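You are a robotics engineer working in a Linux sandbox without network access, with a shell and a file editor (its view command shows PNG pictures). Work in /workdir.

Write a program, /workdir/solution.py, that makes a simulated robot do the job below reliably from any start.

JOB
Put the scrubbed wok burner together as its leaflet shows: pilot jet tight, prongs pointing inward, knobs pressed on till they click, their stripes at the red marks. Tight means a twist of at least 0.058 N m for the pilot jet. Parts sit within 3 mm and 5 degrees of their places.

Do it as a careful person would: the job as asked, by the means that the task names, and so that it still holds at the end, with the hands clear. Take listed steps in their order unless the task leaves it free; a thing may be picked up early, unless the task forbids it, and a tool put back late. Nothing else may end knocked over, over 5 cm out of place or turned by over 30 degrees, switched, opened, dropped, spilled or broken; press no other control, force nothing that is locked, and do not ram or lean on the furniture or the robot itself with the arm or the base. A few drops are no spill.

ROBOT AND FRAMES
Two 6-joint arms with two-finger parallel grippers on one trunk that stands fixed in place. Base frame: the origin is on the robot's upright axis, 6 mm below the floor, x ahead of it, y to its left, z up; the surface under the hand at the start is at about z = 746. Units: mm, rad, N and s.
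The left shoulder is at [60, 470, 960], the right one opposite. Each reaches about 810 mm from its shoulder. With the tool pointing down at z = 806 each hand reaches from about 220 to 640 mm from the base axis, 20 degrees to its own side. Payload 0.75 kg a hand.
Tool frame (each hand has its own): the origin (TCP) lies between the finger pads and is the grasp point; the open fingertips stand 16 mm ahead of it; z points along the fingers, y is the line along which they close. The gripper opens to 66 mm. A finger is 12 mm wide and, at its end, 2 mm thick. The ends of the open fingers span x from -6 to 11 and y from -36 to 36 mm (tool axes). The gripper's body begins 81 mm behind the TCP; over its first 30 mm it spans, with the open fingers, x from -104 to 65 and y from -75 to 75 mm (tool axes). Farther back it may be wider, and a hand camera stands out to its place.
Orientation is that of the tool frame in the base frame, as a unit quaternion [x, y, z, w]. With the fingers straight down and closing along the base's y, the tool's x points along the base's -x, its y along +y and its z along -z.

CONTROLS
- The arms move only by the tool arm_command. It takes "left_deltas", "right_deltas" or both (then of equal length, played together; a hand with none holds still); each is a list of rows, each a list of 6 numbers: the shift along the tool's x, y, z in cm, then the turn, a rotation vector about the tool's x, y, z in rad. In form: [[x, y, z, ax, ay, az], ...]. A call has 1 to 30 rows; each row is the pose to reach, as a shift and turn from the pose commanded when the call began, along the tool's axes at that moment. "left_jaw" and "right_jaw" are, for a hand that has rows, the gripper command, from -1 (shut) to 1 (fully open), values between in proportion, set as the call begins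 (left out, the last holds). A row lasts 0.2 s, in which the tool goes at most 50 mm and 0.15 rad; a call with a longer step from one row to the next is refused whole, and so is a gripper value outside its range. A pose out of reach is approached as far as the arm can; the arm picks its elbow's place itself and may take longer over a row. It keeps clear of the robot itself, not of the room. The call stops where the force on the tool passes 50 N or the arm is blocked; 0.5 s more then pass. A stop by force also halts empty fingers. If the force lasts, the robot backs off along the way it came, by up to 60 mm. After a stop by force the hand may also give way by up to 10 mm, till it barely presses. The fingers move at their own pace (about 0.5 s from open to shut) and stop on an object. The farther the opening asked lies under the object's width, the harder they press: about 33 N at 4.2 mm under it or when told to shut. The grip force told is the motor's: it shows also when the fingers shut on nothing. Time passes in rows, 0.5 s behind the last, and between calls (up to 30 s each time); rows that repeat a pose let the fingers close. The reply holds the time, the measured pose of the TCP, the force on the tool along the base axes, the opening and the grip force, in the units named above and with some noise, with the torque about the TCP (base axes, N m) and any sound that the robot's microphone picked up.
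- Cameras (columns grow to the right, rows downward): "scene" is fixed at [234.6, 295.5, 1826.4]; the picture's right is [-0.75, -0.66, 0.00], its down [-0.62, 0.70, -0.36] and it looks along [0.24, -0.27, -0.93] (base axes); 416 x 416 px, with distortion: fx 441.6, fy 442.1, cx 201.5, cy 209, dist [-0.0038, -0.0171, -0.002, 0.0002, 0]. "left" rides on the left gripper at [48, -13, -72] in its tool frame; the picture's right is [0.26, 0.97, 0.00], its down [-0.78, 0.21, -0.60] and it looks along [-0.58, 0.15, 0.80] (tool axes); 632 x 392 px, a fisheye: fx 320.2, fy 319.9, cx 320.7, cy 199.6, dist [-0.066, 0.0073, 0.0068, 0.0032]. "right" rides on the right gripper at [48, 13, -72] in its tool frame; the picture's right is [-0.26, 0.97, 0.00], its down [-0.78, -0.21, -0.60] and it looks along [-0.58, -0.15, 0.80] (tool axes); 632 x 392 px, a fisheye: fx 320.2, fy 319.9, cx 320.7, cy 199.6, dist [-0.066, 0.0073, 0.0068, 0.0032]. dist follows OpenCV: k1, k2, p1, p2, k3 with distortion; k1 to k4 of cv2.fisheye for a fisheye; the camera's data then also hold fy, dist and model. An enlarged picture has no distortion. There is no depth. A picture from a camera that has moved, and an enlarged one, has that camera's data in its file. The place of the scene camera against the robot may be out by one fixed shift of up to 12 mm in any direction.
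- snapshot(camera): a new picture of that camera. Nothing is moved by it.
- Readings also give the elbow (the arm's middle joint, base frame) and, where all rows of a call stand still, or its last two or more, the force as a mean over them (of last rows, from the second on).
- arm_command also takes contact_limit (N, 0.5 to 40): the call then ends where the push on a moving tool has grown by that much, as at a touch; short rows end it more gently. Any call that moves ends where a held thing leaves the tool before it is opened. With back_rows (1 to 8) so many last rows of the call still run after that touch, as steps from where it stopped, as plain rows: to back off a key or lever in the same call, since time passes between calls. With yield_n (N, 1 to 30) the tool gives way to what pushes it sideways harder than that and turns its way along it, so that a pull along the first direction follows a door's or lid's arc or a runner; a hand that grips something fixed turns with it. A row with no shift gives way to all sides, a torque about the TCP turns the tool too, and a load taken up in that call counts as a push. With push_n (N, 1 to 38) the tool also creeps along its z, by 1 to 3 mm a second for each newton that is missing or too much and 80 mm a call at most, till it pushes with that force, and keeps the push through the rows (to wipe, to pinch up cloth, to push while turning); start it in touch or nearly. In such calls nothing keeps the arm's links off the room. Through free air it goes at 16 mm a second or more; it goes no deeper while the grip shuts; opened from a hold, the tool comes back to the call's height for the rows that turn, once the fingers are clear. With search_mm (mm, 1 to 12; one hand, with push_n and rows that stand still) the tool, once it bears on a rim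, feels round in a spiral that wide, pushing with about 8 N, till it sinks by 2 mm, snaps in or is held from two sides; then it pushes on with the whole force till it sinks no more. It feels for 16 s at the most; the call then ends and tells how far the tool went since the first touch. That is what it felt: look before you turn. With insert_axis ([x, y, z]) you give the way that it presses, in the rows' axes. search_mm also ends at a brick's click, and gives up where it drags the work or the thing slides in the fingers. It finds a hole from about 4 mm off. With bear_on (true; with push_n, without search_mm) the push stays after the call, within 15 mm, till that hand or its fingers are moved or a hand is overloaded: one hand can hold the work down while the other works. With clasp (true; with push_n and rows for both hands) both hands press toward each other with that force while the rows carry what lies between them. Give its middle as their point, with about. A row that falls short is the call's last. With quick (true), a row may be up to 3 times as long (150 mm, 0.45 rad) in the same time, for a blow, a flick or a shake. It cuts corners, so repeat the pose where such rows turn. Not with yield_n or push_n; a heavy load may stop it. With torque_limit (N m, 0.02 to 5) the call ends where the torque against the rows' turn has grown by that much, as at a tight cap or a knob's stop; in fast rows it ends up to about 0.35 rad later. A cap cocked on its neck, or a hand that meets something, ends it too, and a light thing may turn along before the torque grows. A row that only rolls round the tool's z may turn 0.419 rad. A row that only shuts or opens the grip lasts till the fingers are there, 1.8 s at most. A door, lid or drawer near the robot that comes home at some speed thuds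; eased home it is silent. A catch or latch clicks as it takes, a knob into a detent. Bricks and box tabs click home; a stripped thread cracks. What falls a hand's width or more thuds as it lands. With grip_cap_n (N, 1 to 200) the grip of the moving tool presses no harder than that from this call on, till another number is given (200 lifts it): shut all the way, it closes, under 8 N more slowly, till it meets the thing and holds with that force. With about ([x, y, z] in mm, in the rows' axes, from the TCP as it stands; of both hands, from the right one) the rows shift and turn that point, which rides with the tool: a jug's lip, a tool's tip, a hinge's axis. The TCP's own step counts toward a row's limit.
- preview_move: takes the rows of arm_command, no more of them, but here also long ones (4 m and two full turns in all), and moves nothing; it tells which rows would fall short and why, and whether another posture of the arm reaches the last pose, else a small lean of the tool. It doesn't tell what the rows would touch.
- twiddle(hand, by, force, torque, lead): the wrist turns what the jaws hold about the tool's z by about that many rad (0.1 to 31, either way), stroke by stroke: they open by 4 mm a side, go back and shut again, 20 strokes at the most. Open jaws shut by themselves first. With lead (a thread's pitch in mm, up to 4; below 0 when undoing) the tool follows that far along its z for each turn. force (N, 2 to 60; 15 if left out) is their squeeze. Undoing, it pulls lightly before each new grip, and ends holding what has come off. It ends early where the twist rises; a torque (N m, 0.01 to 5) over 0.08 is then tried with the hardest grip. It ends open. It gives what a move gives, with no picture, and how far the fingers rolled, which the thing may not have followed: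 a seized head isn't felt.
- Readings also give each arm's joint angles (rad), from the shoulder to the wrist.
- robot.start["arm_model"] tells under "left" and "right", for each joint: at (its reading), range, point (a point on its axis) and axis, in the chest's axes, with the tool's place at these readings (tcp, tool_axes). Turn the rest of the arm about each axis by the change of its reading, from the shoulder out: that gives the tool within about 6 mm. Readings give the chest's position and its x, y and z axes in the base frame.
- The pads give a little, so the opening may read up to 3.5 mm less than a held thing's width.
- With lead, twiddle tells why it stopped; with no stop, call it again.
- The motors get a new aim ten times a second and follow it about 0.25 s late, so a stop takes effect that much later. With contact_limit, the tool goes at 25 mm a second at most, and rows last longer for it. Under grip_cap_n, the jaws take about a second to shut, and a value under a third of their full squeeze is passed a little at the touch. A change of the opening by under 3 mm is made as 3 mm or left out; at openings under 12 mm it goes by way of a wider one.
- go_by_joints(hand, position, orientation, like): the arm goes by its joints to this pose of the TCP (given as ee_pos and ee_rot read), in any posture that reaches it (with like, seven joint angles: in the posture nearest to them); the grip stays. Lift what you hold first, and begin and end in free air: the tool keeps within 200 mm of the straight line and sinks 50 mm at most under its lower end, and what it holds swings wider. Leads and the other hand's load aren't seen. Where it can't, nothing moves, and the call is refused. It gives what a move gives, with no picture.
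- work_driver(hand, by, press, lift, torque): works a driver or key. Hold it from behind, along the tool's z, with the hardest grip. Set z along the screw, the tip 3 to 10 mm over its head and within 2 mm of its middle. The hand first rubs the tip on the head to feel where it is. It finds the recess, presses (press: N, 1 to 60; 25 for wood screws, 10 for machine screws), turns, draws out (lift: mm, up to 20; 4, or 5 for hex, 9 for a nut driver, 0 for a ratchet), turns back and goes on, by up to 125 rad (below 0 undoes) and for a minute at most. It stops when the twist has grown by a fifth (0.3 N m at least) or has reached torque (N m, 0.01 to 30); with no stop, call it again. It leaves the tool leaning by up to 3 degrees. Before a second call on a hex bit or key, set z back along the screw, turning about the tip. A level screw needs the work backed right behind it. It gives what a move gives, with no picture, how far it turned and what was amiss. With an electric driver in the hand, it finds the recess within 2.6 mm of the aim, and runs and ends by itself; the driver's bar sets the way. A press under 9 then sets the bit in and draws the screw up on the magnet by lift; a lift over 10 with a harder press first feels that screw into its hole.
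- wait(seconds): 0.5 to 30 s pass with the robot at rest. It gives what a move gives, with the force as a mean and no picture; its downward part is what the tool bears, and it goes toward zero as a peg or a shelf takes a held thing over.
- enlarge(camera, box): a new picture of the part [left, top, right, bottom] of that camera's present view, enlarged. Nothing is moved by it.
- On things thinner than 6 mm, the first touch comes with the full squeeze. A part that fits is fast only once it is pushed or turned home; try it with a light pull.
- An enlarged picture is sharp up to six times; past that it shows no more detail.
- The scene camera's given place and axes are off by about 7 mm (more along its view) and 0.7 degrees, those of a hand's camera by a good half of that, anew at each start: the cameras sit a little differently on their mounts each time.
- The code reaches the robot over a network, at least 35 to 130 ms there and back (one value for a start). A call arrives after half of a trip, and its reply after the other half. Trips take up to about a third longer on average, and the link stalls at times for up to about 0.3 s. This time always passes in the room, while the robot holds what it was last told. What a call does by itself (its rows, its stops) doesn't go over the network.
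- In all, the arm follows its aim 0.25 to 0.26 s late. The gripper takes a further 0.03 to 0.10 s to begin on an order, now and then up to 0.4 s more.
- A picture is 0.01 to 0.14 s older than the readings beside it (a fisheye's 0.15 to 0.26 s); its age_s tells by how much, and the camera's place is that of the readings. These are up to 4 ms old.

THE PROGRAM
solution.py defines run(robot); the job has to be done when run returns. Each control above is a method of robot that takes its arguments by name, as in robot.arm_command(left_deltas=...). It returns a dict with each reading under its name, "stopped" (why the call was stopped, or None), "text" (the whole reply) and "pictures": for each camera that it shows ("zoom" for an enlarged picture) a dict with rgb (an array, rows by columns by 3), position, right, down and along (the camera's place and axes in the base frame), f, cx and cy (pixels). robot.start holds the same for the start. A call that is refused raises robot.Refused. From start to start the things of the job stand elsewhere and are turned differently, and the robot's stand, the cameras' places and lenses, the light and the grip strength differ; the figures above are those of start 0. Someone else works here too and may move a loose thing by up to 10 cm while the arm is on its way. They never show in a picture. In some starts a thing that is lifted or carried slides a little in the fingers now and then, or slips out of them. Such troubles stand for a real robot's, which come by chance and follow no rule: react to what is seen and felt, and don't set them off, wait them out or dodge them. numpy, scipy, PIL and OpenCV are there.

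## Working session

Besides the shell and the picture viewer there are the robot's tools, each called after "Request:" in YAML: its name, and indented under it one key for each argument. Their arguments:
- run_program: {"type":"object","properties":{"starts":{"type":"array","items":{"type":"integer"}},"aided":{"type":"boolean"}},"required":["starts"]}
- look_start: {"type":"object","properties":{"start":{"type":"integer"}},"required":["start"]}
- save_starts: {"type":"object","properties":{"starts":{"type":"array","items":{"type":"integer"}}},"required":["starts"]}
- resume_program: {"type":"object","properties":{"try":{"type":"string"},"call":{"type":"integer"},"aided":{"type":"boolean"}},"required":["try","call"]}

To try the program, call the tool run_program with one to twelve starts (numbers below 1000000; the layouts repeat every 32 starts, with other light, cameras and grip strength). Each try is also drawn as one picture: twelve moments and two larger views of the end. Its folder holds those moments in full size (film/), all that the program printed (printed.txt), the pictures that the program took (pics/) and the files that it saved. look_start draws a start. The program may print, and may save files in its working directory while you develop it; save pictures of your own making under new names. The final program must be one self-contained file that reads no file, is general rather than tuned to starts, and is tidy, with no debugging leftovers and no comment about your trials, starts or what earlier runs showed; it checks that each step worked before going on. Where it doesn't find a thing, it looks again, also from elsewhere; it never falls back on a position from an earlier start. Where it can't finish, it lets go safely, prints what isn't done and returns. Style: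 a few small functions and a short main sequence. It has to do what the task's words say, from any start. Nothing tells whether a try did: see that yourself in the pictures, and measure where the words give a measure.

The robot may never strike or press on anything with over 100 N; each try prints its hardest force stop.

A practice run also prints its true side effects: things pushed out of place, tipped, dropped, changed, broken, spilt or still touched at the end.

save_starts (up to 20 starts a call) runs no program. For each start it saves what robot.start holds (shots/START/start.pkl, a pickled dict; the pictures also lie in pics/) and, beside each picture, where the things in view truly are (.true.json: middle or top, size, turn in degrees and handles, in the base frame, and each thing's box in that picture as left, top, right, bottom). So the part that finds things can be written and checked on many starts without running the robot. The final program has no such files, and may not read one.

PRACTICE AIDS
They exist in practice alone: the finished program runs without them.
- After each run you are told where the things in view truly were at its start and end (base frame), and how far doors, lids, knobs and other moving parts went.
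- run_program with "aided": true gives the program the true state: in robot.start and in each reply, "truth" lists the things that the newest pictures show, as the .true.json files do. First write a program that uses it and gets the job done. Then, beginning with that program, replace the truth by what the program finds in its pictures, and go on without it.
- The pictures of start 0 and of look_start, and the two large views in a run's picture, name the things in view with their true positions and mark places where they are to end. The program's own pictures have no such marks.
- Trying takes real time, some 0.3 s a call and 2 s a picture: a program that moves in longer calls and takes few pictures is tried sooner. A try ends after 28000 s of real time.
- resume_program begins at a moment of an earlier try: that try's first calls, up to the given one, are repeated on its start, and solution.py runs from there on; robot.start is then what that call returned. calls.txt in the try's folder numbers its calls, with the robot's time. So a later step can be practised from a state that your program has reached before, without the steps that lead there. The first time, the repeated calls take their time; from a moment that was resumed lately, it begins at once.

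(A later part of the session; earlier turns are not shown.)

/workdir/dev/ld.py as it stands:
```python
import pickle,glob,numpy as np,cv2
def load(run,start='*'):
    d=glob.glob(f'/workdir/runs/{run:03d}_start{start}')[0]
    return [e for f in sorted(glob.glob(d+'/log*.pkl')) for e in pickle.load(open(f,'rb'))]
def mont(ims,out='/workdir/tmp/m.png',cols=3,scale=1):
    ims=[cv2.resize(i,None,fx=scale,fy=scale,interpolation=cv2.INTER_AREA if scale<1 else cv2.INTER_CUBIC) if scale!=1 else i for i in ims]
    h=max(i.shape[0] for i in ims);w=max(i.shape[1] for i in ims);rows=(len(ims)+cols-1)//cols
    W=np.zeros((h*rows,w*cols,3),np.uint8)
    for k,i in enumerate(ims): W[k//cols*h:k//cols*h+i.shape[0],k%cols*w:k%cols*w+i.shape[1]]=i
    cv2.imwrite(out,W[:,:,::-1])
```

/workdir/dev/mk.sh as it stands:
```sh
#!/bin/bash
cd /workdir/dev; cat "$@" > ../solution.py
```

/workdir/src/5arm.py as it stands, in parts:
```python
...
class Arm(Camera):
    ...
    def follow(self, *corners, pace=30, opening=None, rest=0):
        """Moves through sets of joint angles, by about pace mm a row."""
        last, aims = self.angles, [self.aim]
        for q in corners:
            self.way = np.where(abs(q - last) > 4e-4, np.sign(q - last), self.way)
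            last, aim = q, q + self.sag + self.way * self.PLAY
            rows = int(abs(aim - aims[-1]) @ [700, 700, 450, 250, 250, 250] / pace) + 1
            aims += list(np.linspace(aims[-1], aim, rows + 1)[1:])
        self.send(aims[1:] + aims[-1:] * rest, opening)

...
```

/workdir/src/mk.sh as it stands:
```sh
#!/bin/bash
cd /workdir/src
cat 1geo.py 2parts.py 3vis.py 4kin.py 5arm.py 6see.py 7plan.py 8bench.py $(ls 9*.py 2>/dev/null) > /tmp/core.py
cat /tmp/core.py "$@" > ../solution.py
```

```bash
cd /workdir/src; cat 6see.py 7plan.py 8bench.py
```

```text
# ---------------------------------------------------------------- finding things

def lock(pictures, things, others, sigma, reaches):
    """Corrects the pose of a camera's pictures by things whose places are known; returns the score."""
    M, score, _ = fit(pictures, things, others, sigma=sigma, reaches=reaches)
    for picture in pictures:
        picture.pose = inv(M) @ picture.pose
    return score


def lock_roughly(picture, yaws, reach):
    """Finds the burner in a picture whose pose is only roughly known; returns the score."""
    start, things, tries = picture.pose, [(BODY, ORIGIN), *SURROUNDINGS[:2]], []
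    for yaw in yaws:
        picture.pose = turn("z", yaw * DEG) @ start
        (right, down), _ = Outline(picture, things[:2], SURROUNDINGS[1:], 150).slide(reach, 2)
        picture.pose = picture.pose @ motion(np.array([0, 0, 0, down, -right, 0]) / picture.focus[0])
        lock([picture], things, SURROUNDINGS[2:], (20, 20, 20, .08, .08, .1), (16, 12, 8, 5))
        tries.append((lock([picture], things[:1], SURROUNDINGS, (5, .02), (5, 3)), picture.pose))
    score, picture.pose = max(tries, key=lambda t: t[0])
    return score


def spots(pictures, kind, known):
    """Rays from a camera to the patches of its pictures that look most like a kind of part, the best first."""
    (tone, inner, outer, height), eye = kind.spot, pictures[0].pose[:3, 3]
    x, y = np.meshgrid(np.arange(-420, 280, 2), np.arange(-600, 376, 2), indexing="ij")
    points, match = np.stack([x, y, np.full(x.shape, BOARD_TOP + height)], 2), np.zeros(x.shape)
    r = norm(np.mgrid[-outer - 10:outer + 11:2, -outer - 10:outer + 11:2], axis=0)
    on, around = (r >= inner) & (r <= outer), (r > inner - 10) & (r < outer + 10) & ((r < inner - 2) | (r > outer + 2))
    for picture in pictures:
        pixels = picture.project(points)
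        contrast = cv2.filter2D(cv2.remap(picture.tone(tone), pixels.astype("f4"), None, cv2.INTER_LINEAR), -1,
                                on / on.sum() - around / around.sum())
        match = np.maximum(match, contrast * picture.holds(pixels, 15))
    peaks = (match == cv2.dilate(match, np.ones((19, 19)))) & (match > .1) & ((x < 160) | (abs(y) > 230))
    rays = unit(points[peaks] + [0, 0, min(kind.shape.middle[2] - height, 0)] - eye)
    rank = match[peaks] * np.where(np.isinf(cast(eye, rays, SURROUNDINGS[:1])[0]), 1, .6)
    rays = rays[np.argsort(-rank)]
    return rays[np.isinf(cast(eye, rays, known)[0]) & np.isinf(pictures[0].free(rays))]


def hides(picture, thing):
    """Whether a thing hides the edges that the burner's body has behind it, as it must if it is really there."""
    outline, eye = Outline(picture, [(BODY, ORIGIN)], SURROUNDINGS, 2000), picture.pose[:3, 3]
    behind = np.isfinite(cast(eye, unit(outline.points - eye), [thing])[0])
    return behind.sum() < 20 or outline.peaks(outline.points, 1)[1][behind, 0].mean() < .5


def attitudes(kind, tilts):
    """Turns of a part that cover all ways to lie at these tilts."""
    rolls = spins(1) if kind.round else spins(12)
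    return [yaw @ turn("y", tilt * DEG) @ roll for tilt in tilts for yaw in spins(1 + int(15 * np.sqrt(np.sin(tilt * DEG)))) for roll in rolls]


def evidence(picture, thing, others):
    """The length of a thing's edges that a picture shows, less what would be seen by chance."""
    outline = Outline(picture, [thing], others, 5000)
    return outline.weight @ (outline.peaks(outline.points, 2)[1][:, 0] - .35) if len(outline.points) else 0


def search(picture, kind, ray, terrain, others):
    """The score and pose of a part that lies, any way up, about where a ray meets the ground."""
    eye, shape, found = picture.pose[:3, 3], kind.shape, []
    for tilts in (kind.tilts, [t for t in range(0, 181, 30) if t not in kind.tilts]):
        tries = []
        for R in attitudes(kind, tilts):
            T = terrain.landing(shape, R, eye, ray)
            scale, outline = norm(apply(T, shape.middle) - eye) / picture.focus[0], Outline(picture, [(shape, T)], others, 60)
            if len(outline.points) > 8:
                pixels, score = outline.slide(int(13 / scale), max(1, round(.8 / scale)))
                tries.append((score, shift(*picture.pose[:3, :2] @ pixels * scale) @ T))
        for keep, reaches in ((8, (12, 7)), (3, (5, 3))):
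            best, tries = sorted(tries, key=lambda t: -t[0])[:keep], []
            for _, T in best:
                T = terrain.landing(shape, T, eye, unit(apply(T, shape.middle) - eye))
                M, score, _ = fit([picture], [(shape, T)], others, sigma=(3, 3, .7, .15, .15, .15), reaches=reaches, count=200)
                tries.append((score, M @ T))
        found += [(score, T, evidence(picture, (shape, T), others) * (1 if tilts is kind.tilts else .8))
                  for score, T in tries if hides(picture, (shape, T))]
        score, T, _ = max(found, key=lambda t: t[2], default=(0, None, 0))
        if score > .66:
            break
    return score, T


def track(picture, shape, T, spread, others, doubt):
    """The score, pose and spread of a thing in a picture, given a rough pose and the spread of that.

    doubt is the spread of the picture's own pose."""
    middle, eye = apply(T, shape.middle), picture.pose[:3, 3]
    scale, sigma = norm(middle - eye) / picture.focus[0], np.sqrt(np.diag(spread))
    reach = int(np.clip((2 * sigma[:3].max() + shape.radius * np.median(sigma[3:])) / scale, 6, 40))
    starts, tries = [np.zeros(6)], []
    if np.median(sigma[3:]) > .05:
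        starts += [sign * 1.3 * sigma * e for e in np.eye(6)[3:] for sign in (1, -1)]
    for k, start in enumerate([starts[0], *starts]):
        guess = about(middle, motion(start)) @ T
        outline = Outline(picture, [(shape, guess)], others, 100)
        if len(outline.points) > 8:
            if k:
                guess = shift(*picture.pose[:3, :2] @ outline.slide(reach, 2)[0] * scale) @ guess
            guess = fit([picture], [(shape, guess)], others, sigma=spread, reaches=(min(reach, 20), min(reach, 10), 6), count=200)[0] @ guess
            off = twist_of(about(-middle, guess @ inv(T)))
            tries.append((evidence(picture, (shape, guess), others) - off @ np.linalg.solve(spread, off), guess))
    if not tries:
        return np.nan, T, spread
    guess = max(tries, key=lambda t: t[0])[1]
    loose = blur(3, .1)
    M, score, cov = fit([picture], [(shape, guess)], others, sigma=loose, reaches=(4, 3))
    seen, ray = inv(cov) - inv(loose), np.r_[.01 * (middle - eye), 0, 0, 0]
    seen = np.linalg.solve(2 * np.eye(6) + seen @ (doubt + np.outer(ray, ray)), seen)
    spread = inv(seen + inv(spread))
    return score, about(middle, motion(spread @ seen @ twist_of(about(-middle, M @ guess @ inv(T))))) @ T, spread


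# ---------------------------------------------------------------- planning

class Terrain:
    """The heights of all that stands on the table, on a grid."""
    CELL, CORNER, CELLS = 2, np.array([-500, -700]), np.array([450, 700])

    def __init__(self, things):
        x, y = np.meshgrid(*[c + self.CELL * np.arange(n) for c, n in zip(self.CORNER, self.CELLS)], indexing="ij")
        deck, board = (abs(x + 25) <= 133) & (abs(y) <= 108), (abs(x + 10) <= 170) & (abs(y) <= 370)
        leaflet, cloth = (x > 160) & (abs(y) < 240), (y > 380) & (abs(x + 30) < 140)
        self.exact = np.select([deck, board, leaflet, cloth], [0, BOARD_TOP, 4 * (x - 170), np.minimum(.6 * (y - 445), 100)], TABLE_TOP)
        for shape, T in [(BODY, ORIGIN), (BOARD, ORIGIN), *things]:
            points = apply(T, shape.cloud(1.7))
            np.maximum.at(self.exact, self.cells(points), points[:, 2])
        self.near, self.wide = [cv2.dilate(self.exact, cv2.getStructuringElement(cv2.MORPH_ELLIPSE, (n, n))) for n in (3, 11)]
        self.firm = cv2.erode(np.where(leaflet | cloth, TABLE_TOP, self.exact), np.ones((5, 5)))

    def cells(self, points):
        index = np.clip(np.rint((points[..., :2] - self.CORNER) / self.CELL), 0, self.CELLS - 1).astype(int)
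        return index[..., 0], index[..., 1]

    def gap(self, poses, points, heights):
        """How far the points, carried to each of the poses, stay above the heights."""
        p = points @ np.swapaxes(poses[..., :3, :3], -1, -2) + poses[..., None, :3, 3]
        return (p[..., 2] - heights[self.cells(p)]).min(-1)

    def landing(self, shape, R, eye, ray):
        """The pose of a shape, turned by R, that has come down along a ray with its middle until it rests."""
        centred, height = shift(*-apply(R, shape.middle)) @ R, BOARD_TOP + 20
        for _ in range(3):
            height -= self.gap(shift(*eye + ray * (height - eye[2]) / ray[2]) @ centred, shape.cloud(5), self.firm)
        return shift(*eye + ray * (height - eye[2]) / ray[2]) @ centred

    def crowding(self, poses, opening):
        """How closely tool poses pass the things around them: infinite where they would touch."""
        tips, rest = fingertips(opening).cloud(5), np.r_[knuckles(opening).cloud(12), PALM.cloud(12)]
        rest = rest[rest[:, 2] > -142]
        near = np.minimum(self.gap(poses, tips, self.near), self.gap(poses, rest, self.near) - 4)
        wide = np.minimum(self.gap(poses, tips, self.wide), self.gap(poses, rest, self.wide) - 14)
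        return np.where(near > 0, np.clip(-wide / 5, 0, 2), np.inf)

    def headroom(self, T, points, margin):
        """How far a pose has to rise for the points that it carries to pass over everything."""
        return max(0., margin - self.gap(T, points, self.wide))


def options(arms, kind, pose, terrain, seating=False):
    """For each arm and grip, the cost of holding a part in a pose, and the tool's pose in the part's frame."""
    holds, costs, best = kind.alike[:, None] @ np.array([g["pose"] for g in kind.grips]), [], []
    tools = pose @ holds
    slant = np.arccos(np.clip(-tools[..., 2, 2], -1, 1))
    for arm in arms:
        cost = strain(arm.solve(tools))
        for move in [shift(z=35)] + [about(pose[:3, 3], turn("z", -a * DEG)) for a in (30, 60) if seating and kind is JET]:
            cost = np.maximum(cost, strain(arm.solve(move @ tools)))
        cost += 3 * slant ** 2 - tools[..., 2, 0] + [g["penalty"] / 2 for g in kind.grips]
        cost[slant > 72 * DEG] = np.inf
        for k, grip in enumerate(kind.grips):
            cost[np.argsort(cost[:, k])[14:], k] = np.inf
            left = np.isfinite(cost[:, k])
            if left.any():
                cost[left, k] += terrain.crowding(tools[left, k], min(grip["width"] + 6, 66) if seating else grip["opening"])
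        costs.append(cost.min(0))
        best.append(holds[cost.argmin(0), np.arange(len(kind.grips))])
    return np.concatenate(costs), np.concatenate(best)


def stands(kind, terrain):
    """Free places to set a part down for a new grip: the pose to let go in, and the pose in which it then rests."""
    if kind is PRONG:
        return [(T @ R, T @ R) for T in SOCKETS + HOLDERS for R in spins(2) if terrain.gap(T, np.array([[0, 0, 20]]), terrain.near) > 0]
    turns = [(R, R) for R in spins(1 if kind.round else 8)]
    if kind is JET:
        turns += [(R, R) for R in spins(8) @ turn("y", np.pi / 2)]
    if kind is KNOB:
        turns += [(R @ turn("x", lean * DEG), R) for R in spins(8) for lean in (35, -35)]
    places = [shift(-260, y, TABLE_TOP) for y in range(-240, 161, 80)]
    clear = lathe([(r, 1) for r in np.arange(0, kind.shape.radius + 5, 10)]).reshape(-1, 3)
    return [tuple(T @ shift(z=-apply(R, kind.shape.cloud(5))[:, 2].min()) @ R for R in pair)
            for T in places if terrain.gap(T, clear, terrain.wide) > 0 for pair in turns]


class Move:
    """One arm's taking a part and setting it down at a goal."""
    DETOUR = 3

    def __init__(self, arms, part, goal, taking, giving, later):
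        k = np.argmin(taking[0] + giving[0])
        self.arm, self.other = arms if k < len(part.kind.grips) else arms[::-1]
        self.part, self.grip, self.cost, self.last = part, part.kind.grips[k % len(part.kind.grips)], taking[0][k] + giving[0][k] + later, not later
        self.hold, self.goal = taking[1][k], goal @ giving[1][k] @ inv(taking[1][k])


def plan(bench, part, seat):
    """The first move of the best way to bring a part to its seat, by way of up to two stands."""
    arms, kind, terrain = bench.arms, part.kind, Terrain(bench.things(part))
    around = Terrain([t for t in bench.things(part) if norm(t[1][:2, 3]) > 5]) if kind is RING else terrain
    taking, seating = options(arms, kind, part.pose, terrain), options(arms, kind, shift(z=kind.drop) @ seat, around, True)
    moves, detour = [Move(arms, part, seat, taking, seating, 0)], Move.DETOUR * (2 if kind is PRONG else 1)
    if moves[0].cost > taking[0].min() + seating[0].min() + detour:
        places = stands(kind, terrain)
        giving = [options(arms, kind, put, terrain) for put, _ in places]
        retaking = np.array([g[0] if np.allclose(put, rest) else options(arms, kind, rest, terrain)[0] + 3 for g, (put, rest) in zip(giving, places)])
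        if places:
            later = (retaking + seating[0]).min(1) + detour
            later = np.minimum(later, ((retaking[:, None] + np.array([g[0] for g in giving])).min(2) + later).min(1) + detour)
            moves += [Move(arms, part, put, taking, g, cost) for (put, _), g, cost in zip(places, giving, later)]
    return min(moves, key=lambda move: move.cost)


# ---------------------------------------------------------------- the workplace

class Part:
    def __init__(self, kind, pose=None):
        self.kind, self.pose, self.spread, self.seat = kind, pose, blur(1, .02), None

    def middle(self):
        return apply(self.pose, self.kind.shape.middle)


def viewpoint(arm, point, swing, tilt, roll, distance):
    """A tool pose from which the camera sees a point between the fingertips, or the nearest that the arm reaches."""
    away = unit((point - arm.base[:3, 3]) * [1, 1, 0])
    R = turn("z", np.arctan2(away[1], away[0]) + swing * DEG) @ turn("y", np.pi - tilt * DEG) @ turn("z", roll * DEG)
    T = shift(*point) @ R @ shift(*-arm.mount[:3, 3] - distance * unit(arm.PAD - arm.mount[:3, 3]))
    while arm.solve(T)[2] < .55 and (T[:3, 3] - arm.base[:3, 3]) @ away > 300:
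        T = shift(*-10 * away) @ T
    return T


class Bench:
    """The robot's arms and cameras, and what is known of the parts."""
    LOOKOUTS = np.array([(-60, -280, -40), (-200, -40, -40), (-30, 260, -40), (40, 0, -20)])

    def __init__(self, robot):
        self.arms = []
        self.arms += [Arm(robot, name, self.arms) for name in ("left", "right")]
        self.scene = Camera(robot, "scene", self.arms)
        self.parts = [Part(PRONG, T) for T in HOLDERS] + [Part(kind) for kind in (GUARD, RING, FLAME, KNOB, KNOB, CROWN, INNER, JET)]

    def things(self, without=None):
        return [(p.kind.shape, p.pose) for p in self.parts if p is not without and p.pose is not None]

    def backdrop(self, without=None):
        return [(BODY, ORIGIN), *SURROUNDINGS, *self.things(without)]

    def find_burner(self):
        self.scene.mount = shift(-580, -10, -800) @ self.scene.lens.given
        picture = self.scene.zoom(np.zeros(3), 420)
        lock_roughly(picture, range(-16, 17, 4), 110)
        self.scene.mount = picture.pose
        pictures = [self.scene.zoom(np.array([-25, 0, 0]), 160), *[self.scene.zoom(p, 240) for p in self.LOOKOUTS[[0, 2]]]]
        if lock(pictures, [(BODY, ORIGIN), (BOARD, ORIGIN)], SURROUNDINGS[::2], (10, .03), (8, 5, 3)) < .3:
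            raise Mishap("the burner is not to be seen")
        self.scene.mount = pictures[0].pose
        stand = self.scene.mount @ inv(self.scene.lens.given)
        for arm in self.arms:
            arm.base = turn("z", twist_of(stand)[5]) @ shift(*-inv(stand)[:3, 3]) @ arm.shoulder

    def find(self, part, camera, views):
        """Searches some pictures of a camera for a part; tells whether it was found."""
        kind, terrain = part.kind, Terrain(self.things(part))
        for ray in spots(views, kind, self.things(part))[:6]:
            T = terrain.landing(kind.shape, turn("y", kind.tilts[0] * DEG), camera.eye()[:3, 3], ray)
            picture = camera.zoom(apply(T, kind.shape.middle), 2.5 * kind.shape.radius)
            score, T = search(picture, kind, ray, terrain, self.backdrop(part))
            if score > .5:
                part.pose, part.spread = T, blur((4, 4, 2), .1)
                return True
        return False

    def survey(self):
        """Finds every part whose place is not known: with the scene camera, and else with the hands' cameras."""
        for arm in self.arms:
            self.park(arm, 1.2)
        views = [self.scene.zoom(point, 300) for point in self.LOOKOUTS]
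        lost = [part for part in self.parts if part.pose is None and not self.find(part, self.scene, views)]
        for point, arm in zip(self.LOOKOUTS, [self.arms[k] for k in (1, 1, 0, 0)]):
            if lost:
                self.travel(arm, viewpoint(arm, point, 0, 0, 0, 350))
                views = [arm.snapshot()]
                lost = [part for part in lost if not self.find(part, arm, views)]
                self.park(arm)

    def calibrate(self, arm):
        """Finds how an arm's camera sits, by its fingers, and how its joints' readings err, by views of the burner."""
        views = []
        for swing, tilt, roll in ((0, 15, 0), (40, 10, 0), (-30, 20, 60), (-25, 35, 150), (0, 25, -70)):
            arm.follow(arm.solve(viewpoint(arm, np.array([-25, 0, 0]), swing * arm.side, tilt, roll * arm.side, 270)), pace=45, rest=2)
            views.append((arm.angles, arm.snapshot(), arm.zoom(np.array([-25, 0, 0]), 160)))
        pictures = [picture for view in views for picture in view[1:]]
        for picture in pictures:
            picture.pose, picture.masks = arm.mount, [(knuckles(66), inv(arm.mount))]
        M, score, _ = fit(pictures, [(fingertips(66), ORIGIN)], (), arm.mount[:3, 3], (4, .005), (40, 30, 20, 10, 5, 3))
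        arm.mount = inv(M) @ arm.mount
        for angles, whole, close in views:
            whole.pose = arm.pose(angles) @ arm.mount
            whole.masks = close.masks = [(shape, inv(arm.mount)) for shape, _ in arm.shapes()]
            lock_roughly(whole, (0,) if len(arm.sightings) > 2 else range(-8, 9, 4), 16 if len(arm.sightings) > 2 else 70)
            close.pose = whole.pose
            if lock([whole, close], [(BODY, ORIGIN)], self.backdrop()[1:], (5, .02), (5, 3)) > .5:
                arm.calibrate(angles, whole.pose)
        if score < .4 or len(arm.sightings) < 3:
            raise Mishap(f"the {arm.name} arm cannot be calibrated")

    def observe(self, arm, part, held=False):
        """Updates a part's pose from a picture of an arm's camera; returns the score, NaN where the part is hidden."""
        picture, doubt, shape = arm.look(part.middle()), blur(.7, .004), part.kind.shape
        if norm(part.middle()[:2]) < 160:
            masks, picture.masks = picture.masks, [*picture.masks, (shape, inv(picture.pose) @ part.pose)]
            M, score, cov = fit([picture], [(BODY, ORIGIN)], self.backdrop(part)[1:], part.middle(), doubt, (8, 5, 3))
            picture.masks = masks
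            if score > .4:
                picture.pose, doubt = inv(M) @ picture.pose, cov
        score, T, spread = track(picture, shape, part.pose, part.spread, self.backdrop(part), doubt + blur(.15, .004))
        if score > .35:
            part.pose, part.spread = T, spread
        return score

    def travel(self, arm, goal, carried=None, opening=None):
        """Swings an arm to a pose, raised at the shoulder as far as it needs to pass over everything."""
        points, terrain = hand_cloud(66), Terrain(self.things(carried))
        if carried:
            points = np.r_[points, apply(inv(arm.pose()) @ carried.pose, carried.kind.shape.cloud(8))]
        a, b = arm.angles, arm.checked(goal)
        for lift in np.arange(0, .6, .02)[:, None] * np.eye(6)[1]:
            if terrain.gap(arm.pose(np.linspace(a, b, 40) - lift), points, terrain.wide).min() > 20:
                break
        arm.follow(a - lift, b - lift, pace=22 if carried else 45, opening=opening)
        arm.follow(b, pace=22, rest=1)

    def park(self, arm, swing=.1):
        q = np.array([arm.side * swing, -.35, 2.05, 0, 1.44, 0])
        if abs(arm.angles - q).max() > .1:
            self.travel(arm, arm.pose(q), opening=66)

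    def watch(self, arm, part):
        """Takes an arm's camera to where it sees a part well, across the view of the other hand if that is near."""
        other, terrain, point, views = self.arms[arm is self.arms[0]], Terrain(self.things()), part.middle(), []
        rival, sight = apply(other.pose(), hand_cloud(other.opening))[::3], unit(point - other.eye()[:3, 3])
        for swing, tilt, roll, distance in product((-50, -25, 0, 25, 50), (0, 15, 30), (0,), (200, 260, 330)):
            T = viewpoint(arm, point, swing, tilt, roll, distance + part.kind.shape.radius / 2)
            eye = T @ arm.mount
            if terrain.gap(T, hand_cloud(66), terrain.wide) > 20 and cdist(rival, apply(T, hand_cloud(66))[::3]).min() > 70:
                arm.lens.pose = eye
                arm.lens.masks = [(s, inv(eye) @ P) for s, P in other.shapes()] + [(s, inv(arm.mount)) for s, _ in arm.shapes()]
                far = norm(point - eye[:3, 3])
                shown = Outline(arm.lens, [(part.kind.shape, part.pose)], self.backdrop(part)).weight.sum() * far
                alike = (unit(point - eye[:3, 3]) @ sight) ** 2 * (norm(point - other.eye()[:3, 3]) < 200)
                views.append((strain(arm.solve(T)) / 3 + far / 250 + 2 * alike - 3 * np.log(shown + 1), T))
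        if not views:
            raise Mishap(f"no clear view of the {part.kind.name}")
        self.travel(arm, min(views, key=lambda view: view[0])[1], opening=66)
```

```bash
cd /workdir/src; cat 9act.py dbg.py x2.py; cat ../dev/util.py; ls /tmp/*.py; ls ../runs
```

```text
# ---------------------------------------------------------------- the job

def hover(bench, tool, opening, carried=None, hold=None):
    """The pose over a tool pose at which the hand, and what it carries, is above the things around."""
    points = hand_cloud(opening)
    if carried:
        points = np.r_[points, apply(inv(hold), carried.kind.shape.cloud(5))]
    return shift(z=Terrain(bench.things(carried)).headroom(tool, points, 12)) @ tool


def pick(bench, move):
    """Grips a part and lifts it."""
    arm, part, grip = move.arm, move.part, move.grip
    bench.travel(arm, hover(bench, part.pose @ move.hold, 66), opening=66)
    part.spread += blur(1, .02)
    if bench.observe(arm, part) < .35:
        raise Mishap(f"the {part.kind.name} is no longer there")
    tool = part.pose @ move.hold
    arm.follow(arm.checked(hover(bench, tool, grip["opening"])), opening=grip["opening"], rest=1)
    arm.glide(shift(z=4) @ tool)
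    arm.trim(tool, within=.6)
    arm.jaws(0)
    if abs(arm.opening - grip["width"]) > 8 or arm.opening < .5:
        raise Mishap(f"the grip missed the {part.kind.name}")
    move.hold = inv(part.pose) @ arm.pose()
    arm.glide(hover(bench, arm.pose(), arm.opening, part, move.hold))
    part.pose, part.spread = arm.pose() @ inv(move.hold), blur(2.5, .12)
    bench.observe(arm, part)
    move.hold = inv(part.pose) @ arm.pose()


def gauge(bench, move, spread):
    """Measures with both cameras how a part sits in the hand."""
    part = move.part
    part.pose, part.spread = move.arm.pose() @ inv(move.hold), spread
    if not any([bench.observe(arm, part) > .35 for arm in (move.other, move.arm)]):
        raise Mishap(f"the {part.kind.name} is not in the hand")
    move.hold = inv(part.pose) @ move.arm.pose()


def sink(arm, depth, overdrive):
    """Lowers the hand, giving way sideways, by a depth or until it lags behind its aim by the overdrive."""
    top, asked = arm.pose(), 0
    while (gone := top[2, 3] - arm.pose()[2, 3]) < depth - .3 and asked - gone < overdrive:
        step = min(2.5, depth - gone + .5)
        asked += step
        arm.follow(arm.checked(shift(z=-step) @ arm.pose()))
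    return asked - gone


def misfit(part, seat):
    """How far a part is beside and above a seat (mm), and how much it is tilted and turned (degrees)."""
    T = inv(seat) @ part.pose
    return norm(T[:2, 3]), T[2, 3], np.arccos(min(T[2, 2], 1)) / DEG, 0 if part.kind.round else abs(np.arctan2(T[1, 0], T[0, 0])) / DEG


def let_go(bench, arm):
    arm.jaws(min(arm.opening + 8, 66))
    arm.glide(hover(bench, arm.pose(), arm.opening))


def place(bench, move):
    """Carries a part to its goal, lines it up there and lowers it."""
    arm, part, kind = move.arm, move.part, move.part.kind
    bench.travel(arm, hover(bench, move.goal @ move.hold, arm.opening, part, move.hold), part)
    part.pose = arm.pose() @ inv(move.hold)
    if not move.last and kind is not PRONG:
        arm.glide(shift(z=4) @ move.goal @ move.hold)
        sink(arm, 6, 4)
    else:
        bench.watch(move.other, part)
        gauge(bench, move, blur(2, .08))
        arm.glide(shift(z=kind.depth + 7) @ move.goal @ move.hold)
        gauge(bench, move, blur(1, .03))
        arm.glide(shift(z=kind.depth + 4) @ move.goal @ move.hold)
        arm.trim(shift(z=kind.depth + 3) @ move.goal @ move.hold, inv(move.hold)[:3, 3], .3)
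        sink(arm, (arm.pose() @ inv(move.hold) - move.goal)[2, 3] - (kind.drop or -1), 10)
        gauge(bench, move, blur(2, .08))
    part.pose = arm.pose() @ inv(move.hold)
    let_go(bench, arm)
    part.pose, part.spread = move.goal, blur(2, .08)
    bench.observe(move.other if move.last else arm, part)
    print("   placed", np.round(misfit(part, move.goal), 1), part.pose[:3, 3].round(1))


def install(bench, kind, seat):
    for _ in range(4):
        move = min((plan(bench, part, seat) for part in bench.parts if part.kind is kind and part.seat is None), key=lambda m: m.cost)
        bench.park(move.other)
        bench.watch(move.arm, move.part)
        if not bench.observe(move.arm, move.part) > .35:
            move.part.pose = None
            bench.survey()
            continue
        move = plan(bench, move.part, seat)
        if np.isinf(move.cost):
            raise Mishap(f"the {kind.name} cannot be reached")
        bench.park(move.other)
        pick(bench, move)
        place(bench, move)
        if move.last:
            move.part.seat = seat
            return


def prepare(bench):
    for arm in bench.arms:
        arm.jump(np.array([-.6 * arm.side, 0, 1.75, 0, 1.39, 0]))
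        arm.follow(np.array([1.2 * arm.side, -.35, 2.05, 0, 1.44, 0]), pace=45, opening=66)
    bench.find_burner()
    bench.survey()
    for arm in bench.arms:
        bench.calibrate(arm)
        bench.park(arm)


STEPS = [(JET, STUD @ shift(z=2.8)), (INNER, shift(z=1)), (CROWN, shift(z=33.8)), (RING, shift(z=1)), (FLAME, shift(z=27)), (GUARD, ORIGIN),
         *[(PRONG, T) for T in SOCKETS], *[(KNOB, T @ shift(z=3.2)) for T in SHAFTS]]


import pickle,time as _t,traceback,os
np.set_printoptions(suppress=True,linewidth=220,precision=1)
_L=open('log.txt','w');_N=[0,0];_T0=_t.time();_B=[];_truth={}
def say(*a): print('[%d]'%_N[0],*a,file=_L,flush=True)
class _R:
    def __init__(s,r): s.r=r;s.start=r.start;s.Refused=r.Refused
    def __getattr__(s,n):
        def f(**k):
            x=getattr(s.r,n)(**k);_N[0]+=1
            if n in('snapshot','enlarge'):
                if x.get('truth'): _truth['t']=x['truth']
            else:
                ex=[l for l in x['text'].split('\n') if not l.startswith(('time','left','right','chest','truth'))]
                if ex or x['stopped']: say('!!',x['stopped'],ex)
            return x
        return f
def _draw(pic,things,others):
    I=(255*(pic.rgb/255.)**.7).astype('u1')
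    for th,ot in zip(things,others):
        o=Outline(pic,[th],ot)
        if not len(o.points): continue
        pl,st=o.peaks(o.points,3);now=pic.project(o.points)
        good=(st*np.exp(-(pl-(now*o.normal).sum(1)[:,None])**2/4.5)).max(1)
        for p,g in zip(now,good): cv2.circle(I,tuple(int(v) for v in p*16),10,(0,255,0) if g>.4 else (255,0,255),-1,cv2.LINE_AA,4)
    cv2.putText(I,str(_N[0]),(4,20),0,.7,(255,255,0),2);cv2.imwrite('o%04d.jpg'%_N[0],I[...,::-1])
def _tw(T): return twist_of(T)*[1,1,1,57.3,57.3,57.3]
_KINDS={id(k.shape):k for k in (JET,INNER,CROWN,RING,FLAME,GUARD,PRONG,KNOB)}
def _tr(kind,T):
    if 'W' not in _truth: return ''
    c=[(apply(_truth['W'],t['centre'])-apply(T,kind.shape.middle),t['tilt']) for t in _truth.get('t',[]) if t['name']==kind.name]
    return 'truth%s t%d'%min(c,key=lambda x:norm(x[0])) if c else ''
_track=track
def track(picture,shape,T,spread,others,doubt):
    r=_track(picture,shape,T,spread,others,doubt);k=_KINDS[id(shape)];m=apply(T,shape.middle)
    say('  track',k.name,'%.2f'%r[0],'moved',_tw(about(-m,r[1]@inv(T))),'sd',np.sqrt(np.diag(r[2]))*[1,1,1,57,57,57],'at',r[1][:3,3],'t%.1f'%np.degrees(np.arccos(min(1,r[1][2,2]))),_tr(k,r[1]))
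    _draw(picture,[(shape,r[1]),(BODY,ORIGIN)],[others,[(shape,r[1]),*others[1:]]])
    nm=lambda L:[(_KINDS[id(s)].name,P) for s,P in L if id(s) in _KINDS]
    pickle.dump(dict(png=cv2.imencode('.png',picture.rgb)[1],pose=picture.pose,focus=picture.focus,centre=picture.centre,fisheye=picture.fisheye,masks=[P for _,P in picture.masks],op=[a.opening for a in _B[0].arms],kind=k.name,T=T,spread=spread,others=nm(others),doubt=doubt,result=r),open('t%04d.pkl'%_N[0],'wb'))
    return r
_fit=fit
def fit(pictures,things,*a,**k):
    r=_fit(pictures,things,*a,**k)
    if things[0][0] is BODY and len(a)==4: say('  lock %.2f'%r[1],_tw(about(-a[1],r[0])),'sd',np.sqrt(np.diag(r[2]))[:3])
    return r
_search=search
def search(picture,kind,ray,terrain,others):
    r=_search(picture,kind,ray,terrain,others)
    if r[1] is None: say('  search',kind.name,'none');return r
    say('  search',kind.name,'%.2f'%r[0],r[1][:3,3],'t%.0f'%np.degrees(np.arccos(min(1,r[1][2,2]))),_tr(kind,r[1]));_draw(picture,[(kind.shape,r[1])],[others]);return r
def _wrap(owner,name,before=None,after=None):
    f=owner[name] if isinstance(owner,dict) else getattr(owner,name)
    def g(*a,**k):
        if before: say(name,*before(*a,**k))
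        n=_N[0];r=f(*a,**k)
        if after: say(' ',name,'n=%d'%(_N[0]-n),*after(r,*a,**k))
        return r
    owner.__setitem__(name,g) if isinstance(owner,dict) else setattr(owner,name,g)
def _mv(b,m,*a):
    return (m.part.kind.name,m.arm.name,'slant %.0f'%np.degrees(np.arccos(-m.hold[2,2])),'up' if m.hold[2,0]>0 else 'down','w',m.grip['width'],'op',m.arm.opening,'cost %.1f'%m.cost,'last' if m.last else 'stand',m.goal[:3,3],'time',m.arm.reply['time'],'real %.0f'%(_t.time()-_T0))
_wrap(globals(),'pick',_mv);_wrap(globals(),'place',_mv)
_wrap(globals(),'sink',None,lambda r,arm,d,*a,**k:('depth %.1f over %.1f'%(d,r),'F',arm.support))
_wrap(Arm,'trim',None,lambda r,s,goal,point=Arm.PAD,*a,**k:(apply(s.pose(),point)-apply(goal,point),_tw(s.pose()@inv(goal))[3:],'q',np.array2string(s.angles,precision=2)))
_wrap(Arm,'jaws',None,lambda r,s,o,**k:(o,s.opening,s.reply[s.name+'_grasp_force']))
def _cal(r,b,s):
    d=np.array([_tw(inv(s.pose(q))@T) for q,T in s.sightings]);return (s.name,len(d),'rms',np.array2string(np.sqrt((d*d).mean(0)),precision=2),s.errors[:6]*57.3,s.errors[6:],'mount',s.mount[:3,3])
_wrap(Bench,'calibrate',None,_cal)
_send=Arm.send;_S=[]
def _snd(s,aims,*a,**k):
    try: _send(s,aims,*a,**k)
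    finally: _S.append(dict(n=_N[0],arm=s.name,aim=s.aim,q=s.angles,way=s.way,pose=s.pose(),F=s.reply[s.name+'_wrist_force'],M=s.reply[s.name+'_ft_torque'],op=s.opening,g=s.reply[s.name+'_grasp_force'],by=[f.name for f in traceback.extract_stack()[-6:-1]]))
Arm.send=_snd
_mi=Mishap.__init__
def _minit(s,*a): say('MISHAP',*a);_mi(s,*a)
Mishap.__init__=_minit
_bi=Bench.__init__
def _binit(s,r): _B.append(s);_bi(s,r)
Bench.__init__=_binit
def keep(b):
    pickle.dump(dict(W=_truth.get('W'),scene=(b.scene.mount,b.scene.lens),arms=[{k:v for k,v in a.__dict__.items() if k not in('robot','hands','lens','reply')} for a in b.arms],parts=[(p.pose,p.spread,p.seat) for p in b.parts],n=_N[0]) if 0 else
      dict(W=_truth.get('W'),scene=b.scene.mount,arms=[{k:v for k,v in a.__dict__.items() if k not in('robot','hands','lens')} for a in b.arms],parts=[(p.pose,p.spread,p.seat) for p in b.parts],n=_N[0]),open('k%04d.pkl'%_N[0],'wb'));say('KEPT')
def restore(robot,run,n):
    import glob
    d=glob.glob('/workdir/runs/%s*'%run)[0];k=pickle.load(open(d+'/k%04d.pkl'%n,'rb'));robot.start=pickle.load(open(d+'/start.pkl','rb'));pickle.dump(robot.start,open('start.pkl','wb'))
    b=Bench(robot);b.scene.mount=k['scene'];_N[0]=n
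    if k['W'] is not None: _truth['W']=k['W']
    for a,x in zip(b.arms,k['arms']): a.__dict__.update(x)
    for p,x in zip(b.parts,k['parts']): p.pose,p.spread,p.seat=x
    return b
def run(robot):
    t=[t for t in robot.start.get('truth',[]) if 'body' in t['name']]
    if t: t=t[0];_truth['W']=inv(shift(*t['centre'][:2],t['foot_top_z'][0]+45)@turn('z',(t['yaw']+90)*DEG)@shift(17.5))
    pickle.dump(robot.start,open('start.pkl','wb'))
    try: main(_R(robot))
    finally: pickle.dump(_S,open('sends.pkl','wb'));print('real %.0f s'%(_t.time()-_T0))
def main(robot):
    b=Bench(robot);prepare(b);keep(b)
    for kind,seat in STEPS[1:7]:
        install(b,kind,seat);keep(b)
import sys,pickle,glob,time
sys.path.insert(0,'/tmp');sys.path.insert(1,'/workdir/dev')
from core import *
from ld import mont
np.set_printoptions(suppress=True,linewidth=200,precision=2)
def draw(pic,outl,scale=1,gamma=.7):
    I=(255*(pic.rgb/255.)**gamma).astype('u1')
    if scale!=1: I=cv2.resize(I,None,fx=scale,fy=scale,interpolation=cv2.INTER_CUBIC)
    for o in outl:
        if not len(o.points): continue
        pl,st=o.peaks(o.points,3);now=pic.project(o.points)
        good=(st*np.exp(-(pl-(now*o.normal).sum(1)[:,None])**2/4.5)).max(1)
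        for p,g in zip(now,good): cv2.circle(I,tuple(int(v) for v in ((p+.5)*scale-.5)*16),12,(0,255,0) if g>.4 else (255,0,255),-1,cv2.LINE_AA,4)
    return I
import json
def world(s):
    t=[t for t in json.load(open(f'/workdir/shots/{s}/pics/000_scene.true.json'))['things'] if 'body' in t['name']][0]
    return inv(shift(*t['centre'][:2],t['foot_top_z'][0]+45)@turn('z',(t['yaw']+90)*DEG)@shift(17.5))
/tmp/core.py
/tmp/p1.py
/tmp/p2.py
/tmp/p3.py
004_start2
005_start2
006_start1
007_start1
008_start1
009_start1
010_start1
011_start1
011_start2
012_start1
013_start1
014_start24
014_start3
015_start11
015_start13
015_start17
015_start2
015_start29
015_start30
015_start9
```

View /workdir/start0/pics/000_scene.png

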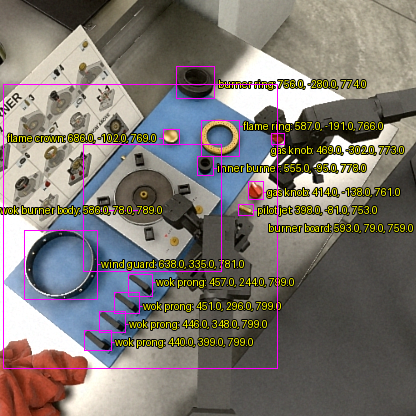

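Request:
run_program:
  starts: [1]
  aided: true

```text
start 1: the program crashed; ended at 60 s after 36 calls; force stops 0; side effects: none; picture: runs/016_start1/film.png
truly, at the start (base frame, mm): inner burner middle [506.0, -155.0, 777.0], turned -92.0 degrees; flame crown middle [651.0, -164.0, 769.0], turned 26.0 degrees; burner ring middle [656.0, -299.0, 774.0], turned 84.0 degrees; flame ring middle [512.0, -280.0, 765.0], turned -92.0 degrees; wind guard middle [586.0, 264.0, 780.0], turned 170.0 degrees; wok prong middle [448.0, 347.0, 798.0], turned -92.0 degrees; wok prong middle [446.0, 295.0, 798.0], turned -92.0 degrees; wok prong middle [445.0, 243.0, 798.0], turned -92.0 degrees; wok prong middle [443.0, 191.0, 798.0], turned -92.0 degrees; pilot jet middle [396.0, -173.0, 765.0], turned 48.0 degrees; gas knob middle [405.0, -238.0, 772.0], turned -106.0 degrees; gas knob middle [342.0, -279.0, 760.0], turned 120.0 degrees; wok burner body middle [548.0, 9.0, 789.0], turned -92.0 degrees; burner board middle [555.0, 9.0, 758.0], turned -92.0 degrees
truly, at the end (base frame, mm): inner burner middle [506.0, -155.0, 777.0], turned -92.0 degrees; flame crown middle [651.0, -164.0, 769.0], turned 26.0 degrees; burner ring middle [656.0, -299.0, 774.0], turned 84.0 degrees; flame ring middle [512.0, -280.0, 765.0], turned -92.0 degrees; wind guard middle [586.0, 264.0, 780.0], turned 170.0 degrees; wok prong middle [448.0, 347.0, 798.0], turned -92.0 degrees; wok prong middle [446.0, 295.0, 798.0], turned -92.0 degrees; wok prong middle [445.0, 243.0, 798.0], turned -92.0 degrees; wok prong middle [443.0, 191.0, 798.0], turned -92.0 degrees; pilot jet middle [396.0, -173.0, 765.0], turned 48.0 degrees; gas knob middle [405.0,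 -238.0, 772.0], turned -106.0 degrees; gas knob middle [342.0, -279.0, 760.0], turned 120.0 degrees; wok burner body middle [548.0, 9.0, 789.0], turned -92.0 degrees; burner board middle [555.0, 9.0, 758.0], turned -92.0 degrees; wok burner leaflet middle [829.0, 1.0, 878.0], turned -92.0 degrees
real 63 s
Traceback (most recent call last):
  File "solution.py", line 1145, in run
    try: main(_R(robot))
         ~~~~^^^^^^^^^^^
  File "solution.py", line 1148, in main
    b=Bench(robot);prepare(b);keep(b)
                   ~~~~~~~^^^
  File "solution.py", line 1045, in prepare
    bench.calibrate(arm)
    ~~~~~~~~~~~~~~~^^^^^
  File "solution.py", line 1106, in g
    n=_N[0];r=f(*a,**k)
              ~^^^^^^^^
  File "solution.py", line 866, in calibrate
    arm.follow(arm.solve(viewpoint(arm, np.array([-25, 0, 0]), swing * arm.side, tilt, roll * arm.side, 270)), pace=45, rest=2)
    ~~~~~~~~~~^^^^^^^^^^^^^^^^^^^^^^^^^^^^^^^^^^^^^^^^^^^^^^^^^^^^^^^^^^^^^^^^^^^^^^^^^^^^^^^^^^^^^^^^^^^^^^^^^^^^^^^^^^^^^^^^^
  File "solution.py", line 536, in follow
    self.send(aims[1:] + aims[-1:] * rest, opening)
    ~~~~~~~~~^^^^^^^^^^^^^^^^^^^^^^^^^^^^^^^^^^^^^^
  File "solution.py", line 1121, in _snd
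    try: _send(s,aims,*a,**k)
         ~~~~~^^^^^^^^^^^^^^^
  File "solution.py", line 510, in send
    self.note(self.robot.arm_command(**{self.name + "_deltas": rows.tolist()}, **options))
              ~~~~~~~~~~~~~~~~~~~~~~^^^^^^^^^^^^^^^^^^^^^^^^^^^^^^^^^^^^^^^^^^^^^^^^^^^^^
  File "solution.py", line 1061, in f
    x=getattr(s.r,n)(**k);_N[0]+=1
Refused: row 1 steps farther than a row can; nothing moved
```

```bash
cd /workdir/runs/016_start1; ls; cat log.txt; tail -8 calls.txt | cut -c1-400; python -c "
import pickle,numpy as np
np.set_printoptions(suppress=True,precision=3,linewidth=200)
for s in pickle.load(open('sends.pkl','rb')): print(s['n'],s['arm'],s['aim'],s['q'])
"
```

```text
calls.txt
film
film.png
log.txt
o0015.jpg
o0016.jpg
o0017.jpg
o0018.jpg
o0019.jpg
o0020.jpg
o0021.jpg
o0024.jpg
pics
printed.txt
sends.pkl
solution.py
start.pkl
[15]   search wind guard 0.87 [ 12.9 256.4 -44.2] t0 truth[-1.3 -0.3 -0.8] t0
[16]   search burner ring 0.84 [ 100.6 -306.   -44. ] t1 truth[ 0.7  1.8 -0.5] t0
[17]   search flame ring 0.92 [ -45.  -290.6  -44.5] t0 truth[ 1.6  0.5 -0.5] t0
[18]   search gas knob 0.71 [-154.5 -251.1  -43.8] t3 truth[ 2.1 -0.9 -1.2] t0
[19]   search gas knob 0.70 [-216.  -292.5  -56.4] t3 truth[ 2.3 -1.8 -0.6] t0
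[20]   search flame crown 0.89 [  92.  -170.9  -44.6] t1 truth[-0.4  1.5  0.1] t0
[21]   search inner burner 0.82 [ -54.8 -165.3  -44.7] t0 truth[ 1.2 -0.1 -0.3] t0
[22]   search pilot jet none
[23]   search pilot jet none
[24]   search pilot jet 0.85 [-177.2 -201.2  -36.3] t91 truth[ 0.8 -0.9 -0.4] t90
28 48.3 s snapshot
29 48.4 s enlarge
30 52.8 s arm_command
31 52.8 s snapshot
32 52.9 s enlarge
33 59.3 s arm_command
34 59.4 s snapshot
35 59.4 s enlarge
3 left [ 1.206 -0.379  2.055  0.     1.444  0.005] [ 1.199 -0.371  2.055  0.     1.44   0.005]
6 right [-1.207 -0.385  2.058 -0.004  1.439 -0.007] [-1.206 -0.376  2.06  -0.002  1.436 -0.01 ]
27 left [-0.837  0.751  1.017  0.017  1.114 -0.057] [-0.838  0.763  1.025  0.017  1.121 -0.058]
30 left [-0.989  0.926  0.616  0.137  1.471 -0.902] [-0.985  0.935  0.629  0.129  1.472 -0.898]
33 left [-0.54   0.976  0.604 -0.249  1.287  1.859] [-0.543  0.984  0.618 -0.245  1.28   1.857]
35 left [-0.54   0.976  0.604 -0.249  1.287  1.859] [-0.543  0.984  0.618 -0.245  1.28   1.857]
```

```bash
cd /workdir/src; sed -i 's/\[700, 700, 450, 250, 250, 250\]/[700, 700, 450, 320, 320, 320]/' 5arm.py; sed -i 's/(-25, 35, 150)/(-25, 35, 110)/' 8bench.py; ./mk.sh dbg.py x2.py
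```

```text
(no output)
```

Request:
run_program:
  starts: [1]
  aided: true

```text
start 1: the program crashed; ended at 424 s after 216 calls; force stops 0; side effects: burner ring is still touched; picture: runs/017_start1/film.png
truly, at the start (base frame, mm): inner burner middle [506.0, -155.0, 777.0], turned -92.0 degrees; flame crown middle [651.0, -164.0, 769.0], turned 26.0 degrees; burner ring middle [656.0, -299.0, 774.0], turned 84.0 degrees; flame ring middle [512.0, -280.0, 765.0], turned -92.0 degrees; wind guard middle [586.0, 264.0, 780.0], turned 170.0 degrees; wok prong middle [448.0, 347.0, 798.0], turned -92.0 degrees; wok prong middle [446.0, 295.0, 798.0], turned -92.0 degrees; wok prong middle [445.0, 243.0, 798.0], turned -92.0 degrees; wok prong middle [443.0, 191.0, 798.0], turned -92.0 degrees; pilot jet middle [396.0, -173.0, 765.0], turned 48.0 degrees; gas knob middle [405.0, -238.0, 772.0], turned -106.0 degrees; gas knob middle [342.0, -279.0, 760.0], turned 120.0 degrees; wok burner body middle [548.0, 9.0, 789.0], turned -92.0 degrees; burner board middle [555.0, 9.0, 758.0], turned -92.0 degrees
truly, at the end (base frame, mm): inner burner middle [565.0, 9.0, 822.0], turned -162.0 degrees; flame crown middle [566.0, 9.0, 846.0], turned 25.0 degrees; burner ring middle [569.0, 10.0, 869.0], turned 157.0 degrees; flame ring middle [512.0, -280.0, 765.0], turned -92.0 degrees; wind guard middle [586.0, 264.0, 780.0], turned 170.0 degrees; wok prong middle [448.0, 347.0, 798.0], turned -92.0 degrees; wok prong middle [446.0, 295.0, 798.0], turned -92.0 degrees; wok prong middle [445.0, 243.0, 798.0], turned -92.0 degrees; wok prong middle [443.0, 191.0, 798.0], turned -92.0 degrees; pilot jet middle [394.0, -171.0, 764.0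], turned 133.0 degrees; gas knob middle [405.0, -238.0, 772.0], turned -106.0 degrees; gas knob middle [342.0, -279.0, 760.0], turned 120.0 degrees; wok burner body middle [548.0, 9.0, 789.0], turned -92.0 degrees; burner board middle [555.0, 9.0, 758.0], turned -92.0 degrees; wok burner leaflet middle [829.0, 1.0, 878.0], turned -92.0 degrees; staff t-shirt middle [520.0, 542.0, 789.0], its own corners (two of the hem, then the upper outer ends) [[425.0, 536.0, 750.0], [531.0, 561.0, 747.0], [436.0, 416.0, 757.0], [452.0, 604.0, 746.0]], the middle of its top edge [630.0, 507.0, 750.0], 12% lying open
   placed [ 0.6 -0.7  0.6  0. ] [0.5 0.3 0.3]
   placed [ 0.9 -1.3  0.2  0. ] [ 0.7  0.6 32.5]
real 478 s
Traceback (most recent call last):
  File "solution.py", line 1145, in run
    try: main(_R(robot))
         ~~~~^^^^^^^^^^^
  File "solution.py", line 1150, in main
    install(b,kind,seat);keep(b)
    ~~~~~~~^^^^^^^^^^^^^
  File "solution.py", line 1032, in install
    place(bench, move)
    ~~~~~^^^^^^^^^^^^^
  File "solution.py", line 1106, in g
    n=_N[0];r=f(*a,**k)
              ~^^^^^^^^
  File "solution.py", line 1005, in place
    arm.glide(shift(z=kind.depth + 7) @ move.goal @ move.hold)
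    ~~~~~~~~~^^^^^^^^^^^^^^^^^^^^^^^^^^^^^^^^^^^^^^^^^^^^^^^^^
  File "solution.py", line 543, in glide
    self.follow(self.checked(start @ motion(share * way)), pace=15)
                ~~~~~~~~~~~~^^^^^^^^^^^^^^^^^^^^^^^^^^^^^
  File "solution.py", line 548, in checked
    raise Mishap("out of reach")
<run_path>.Mishap: out of reach
```

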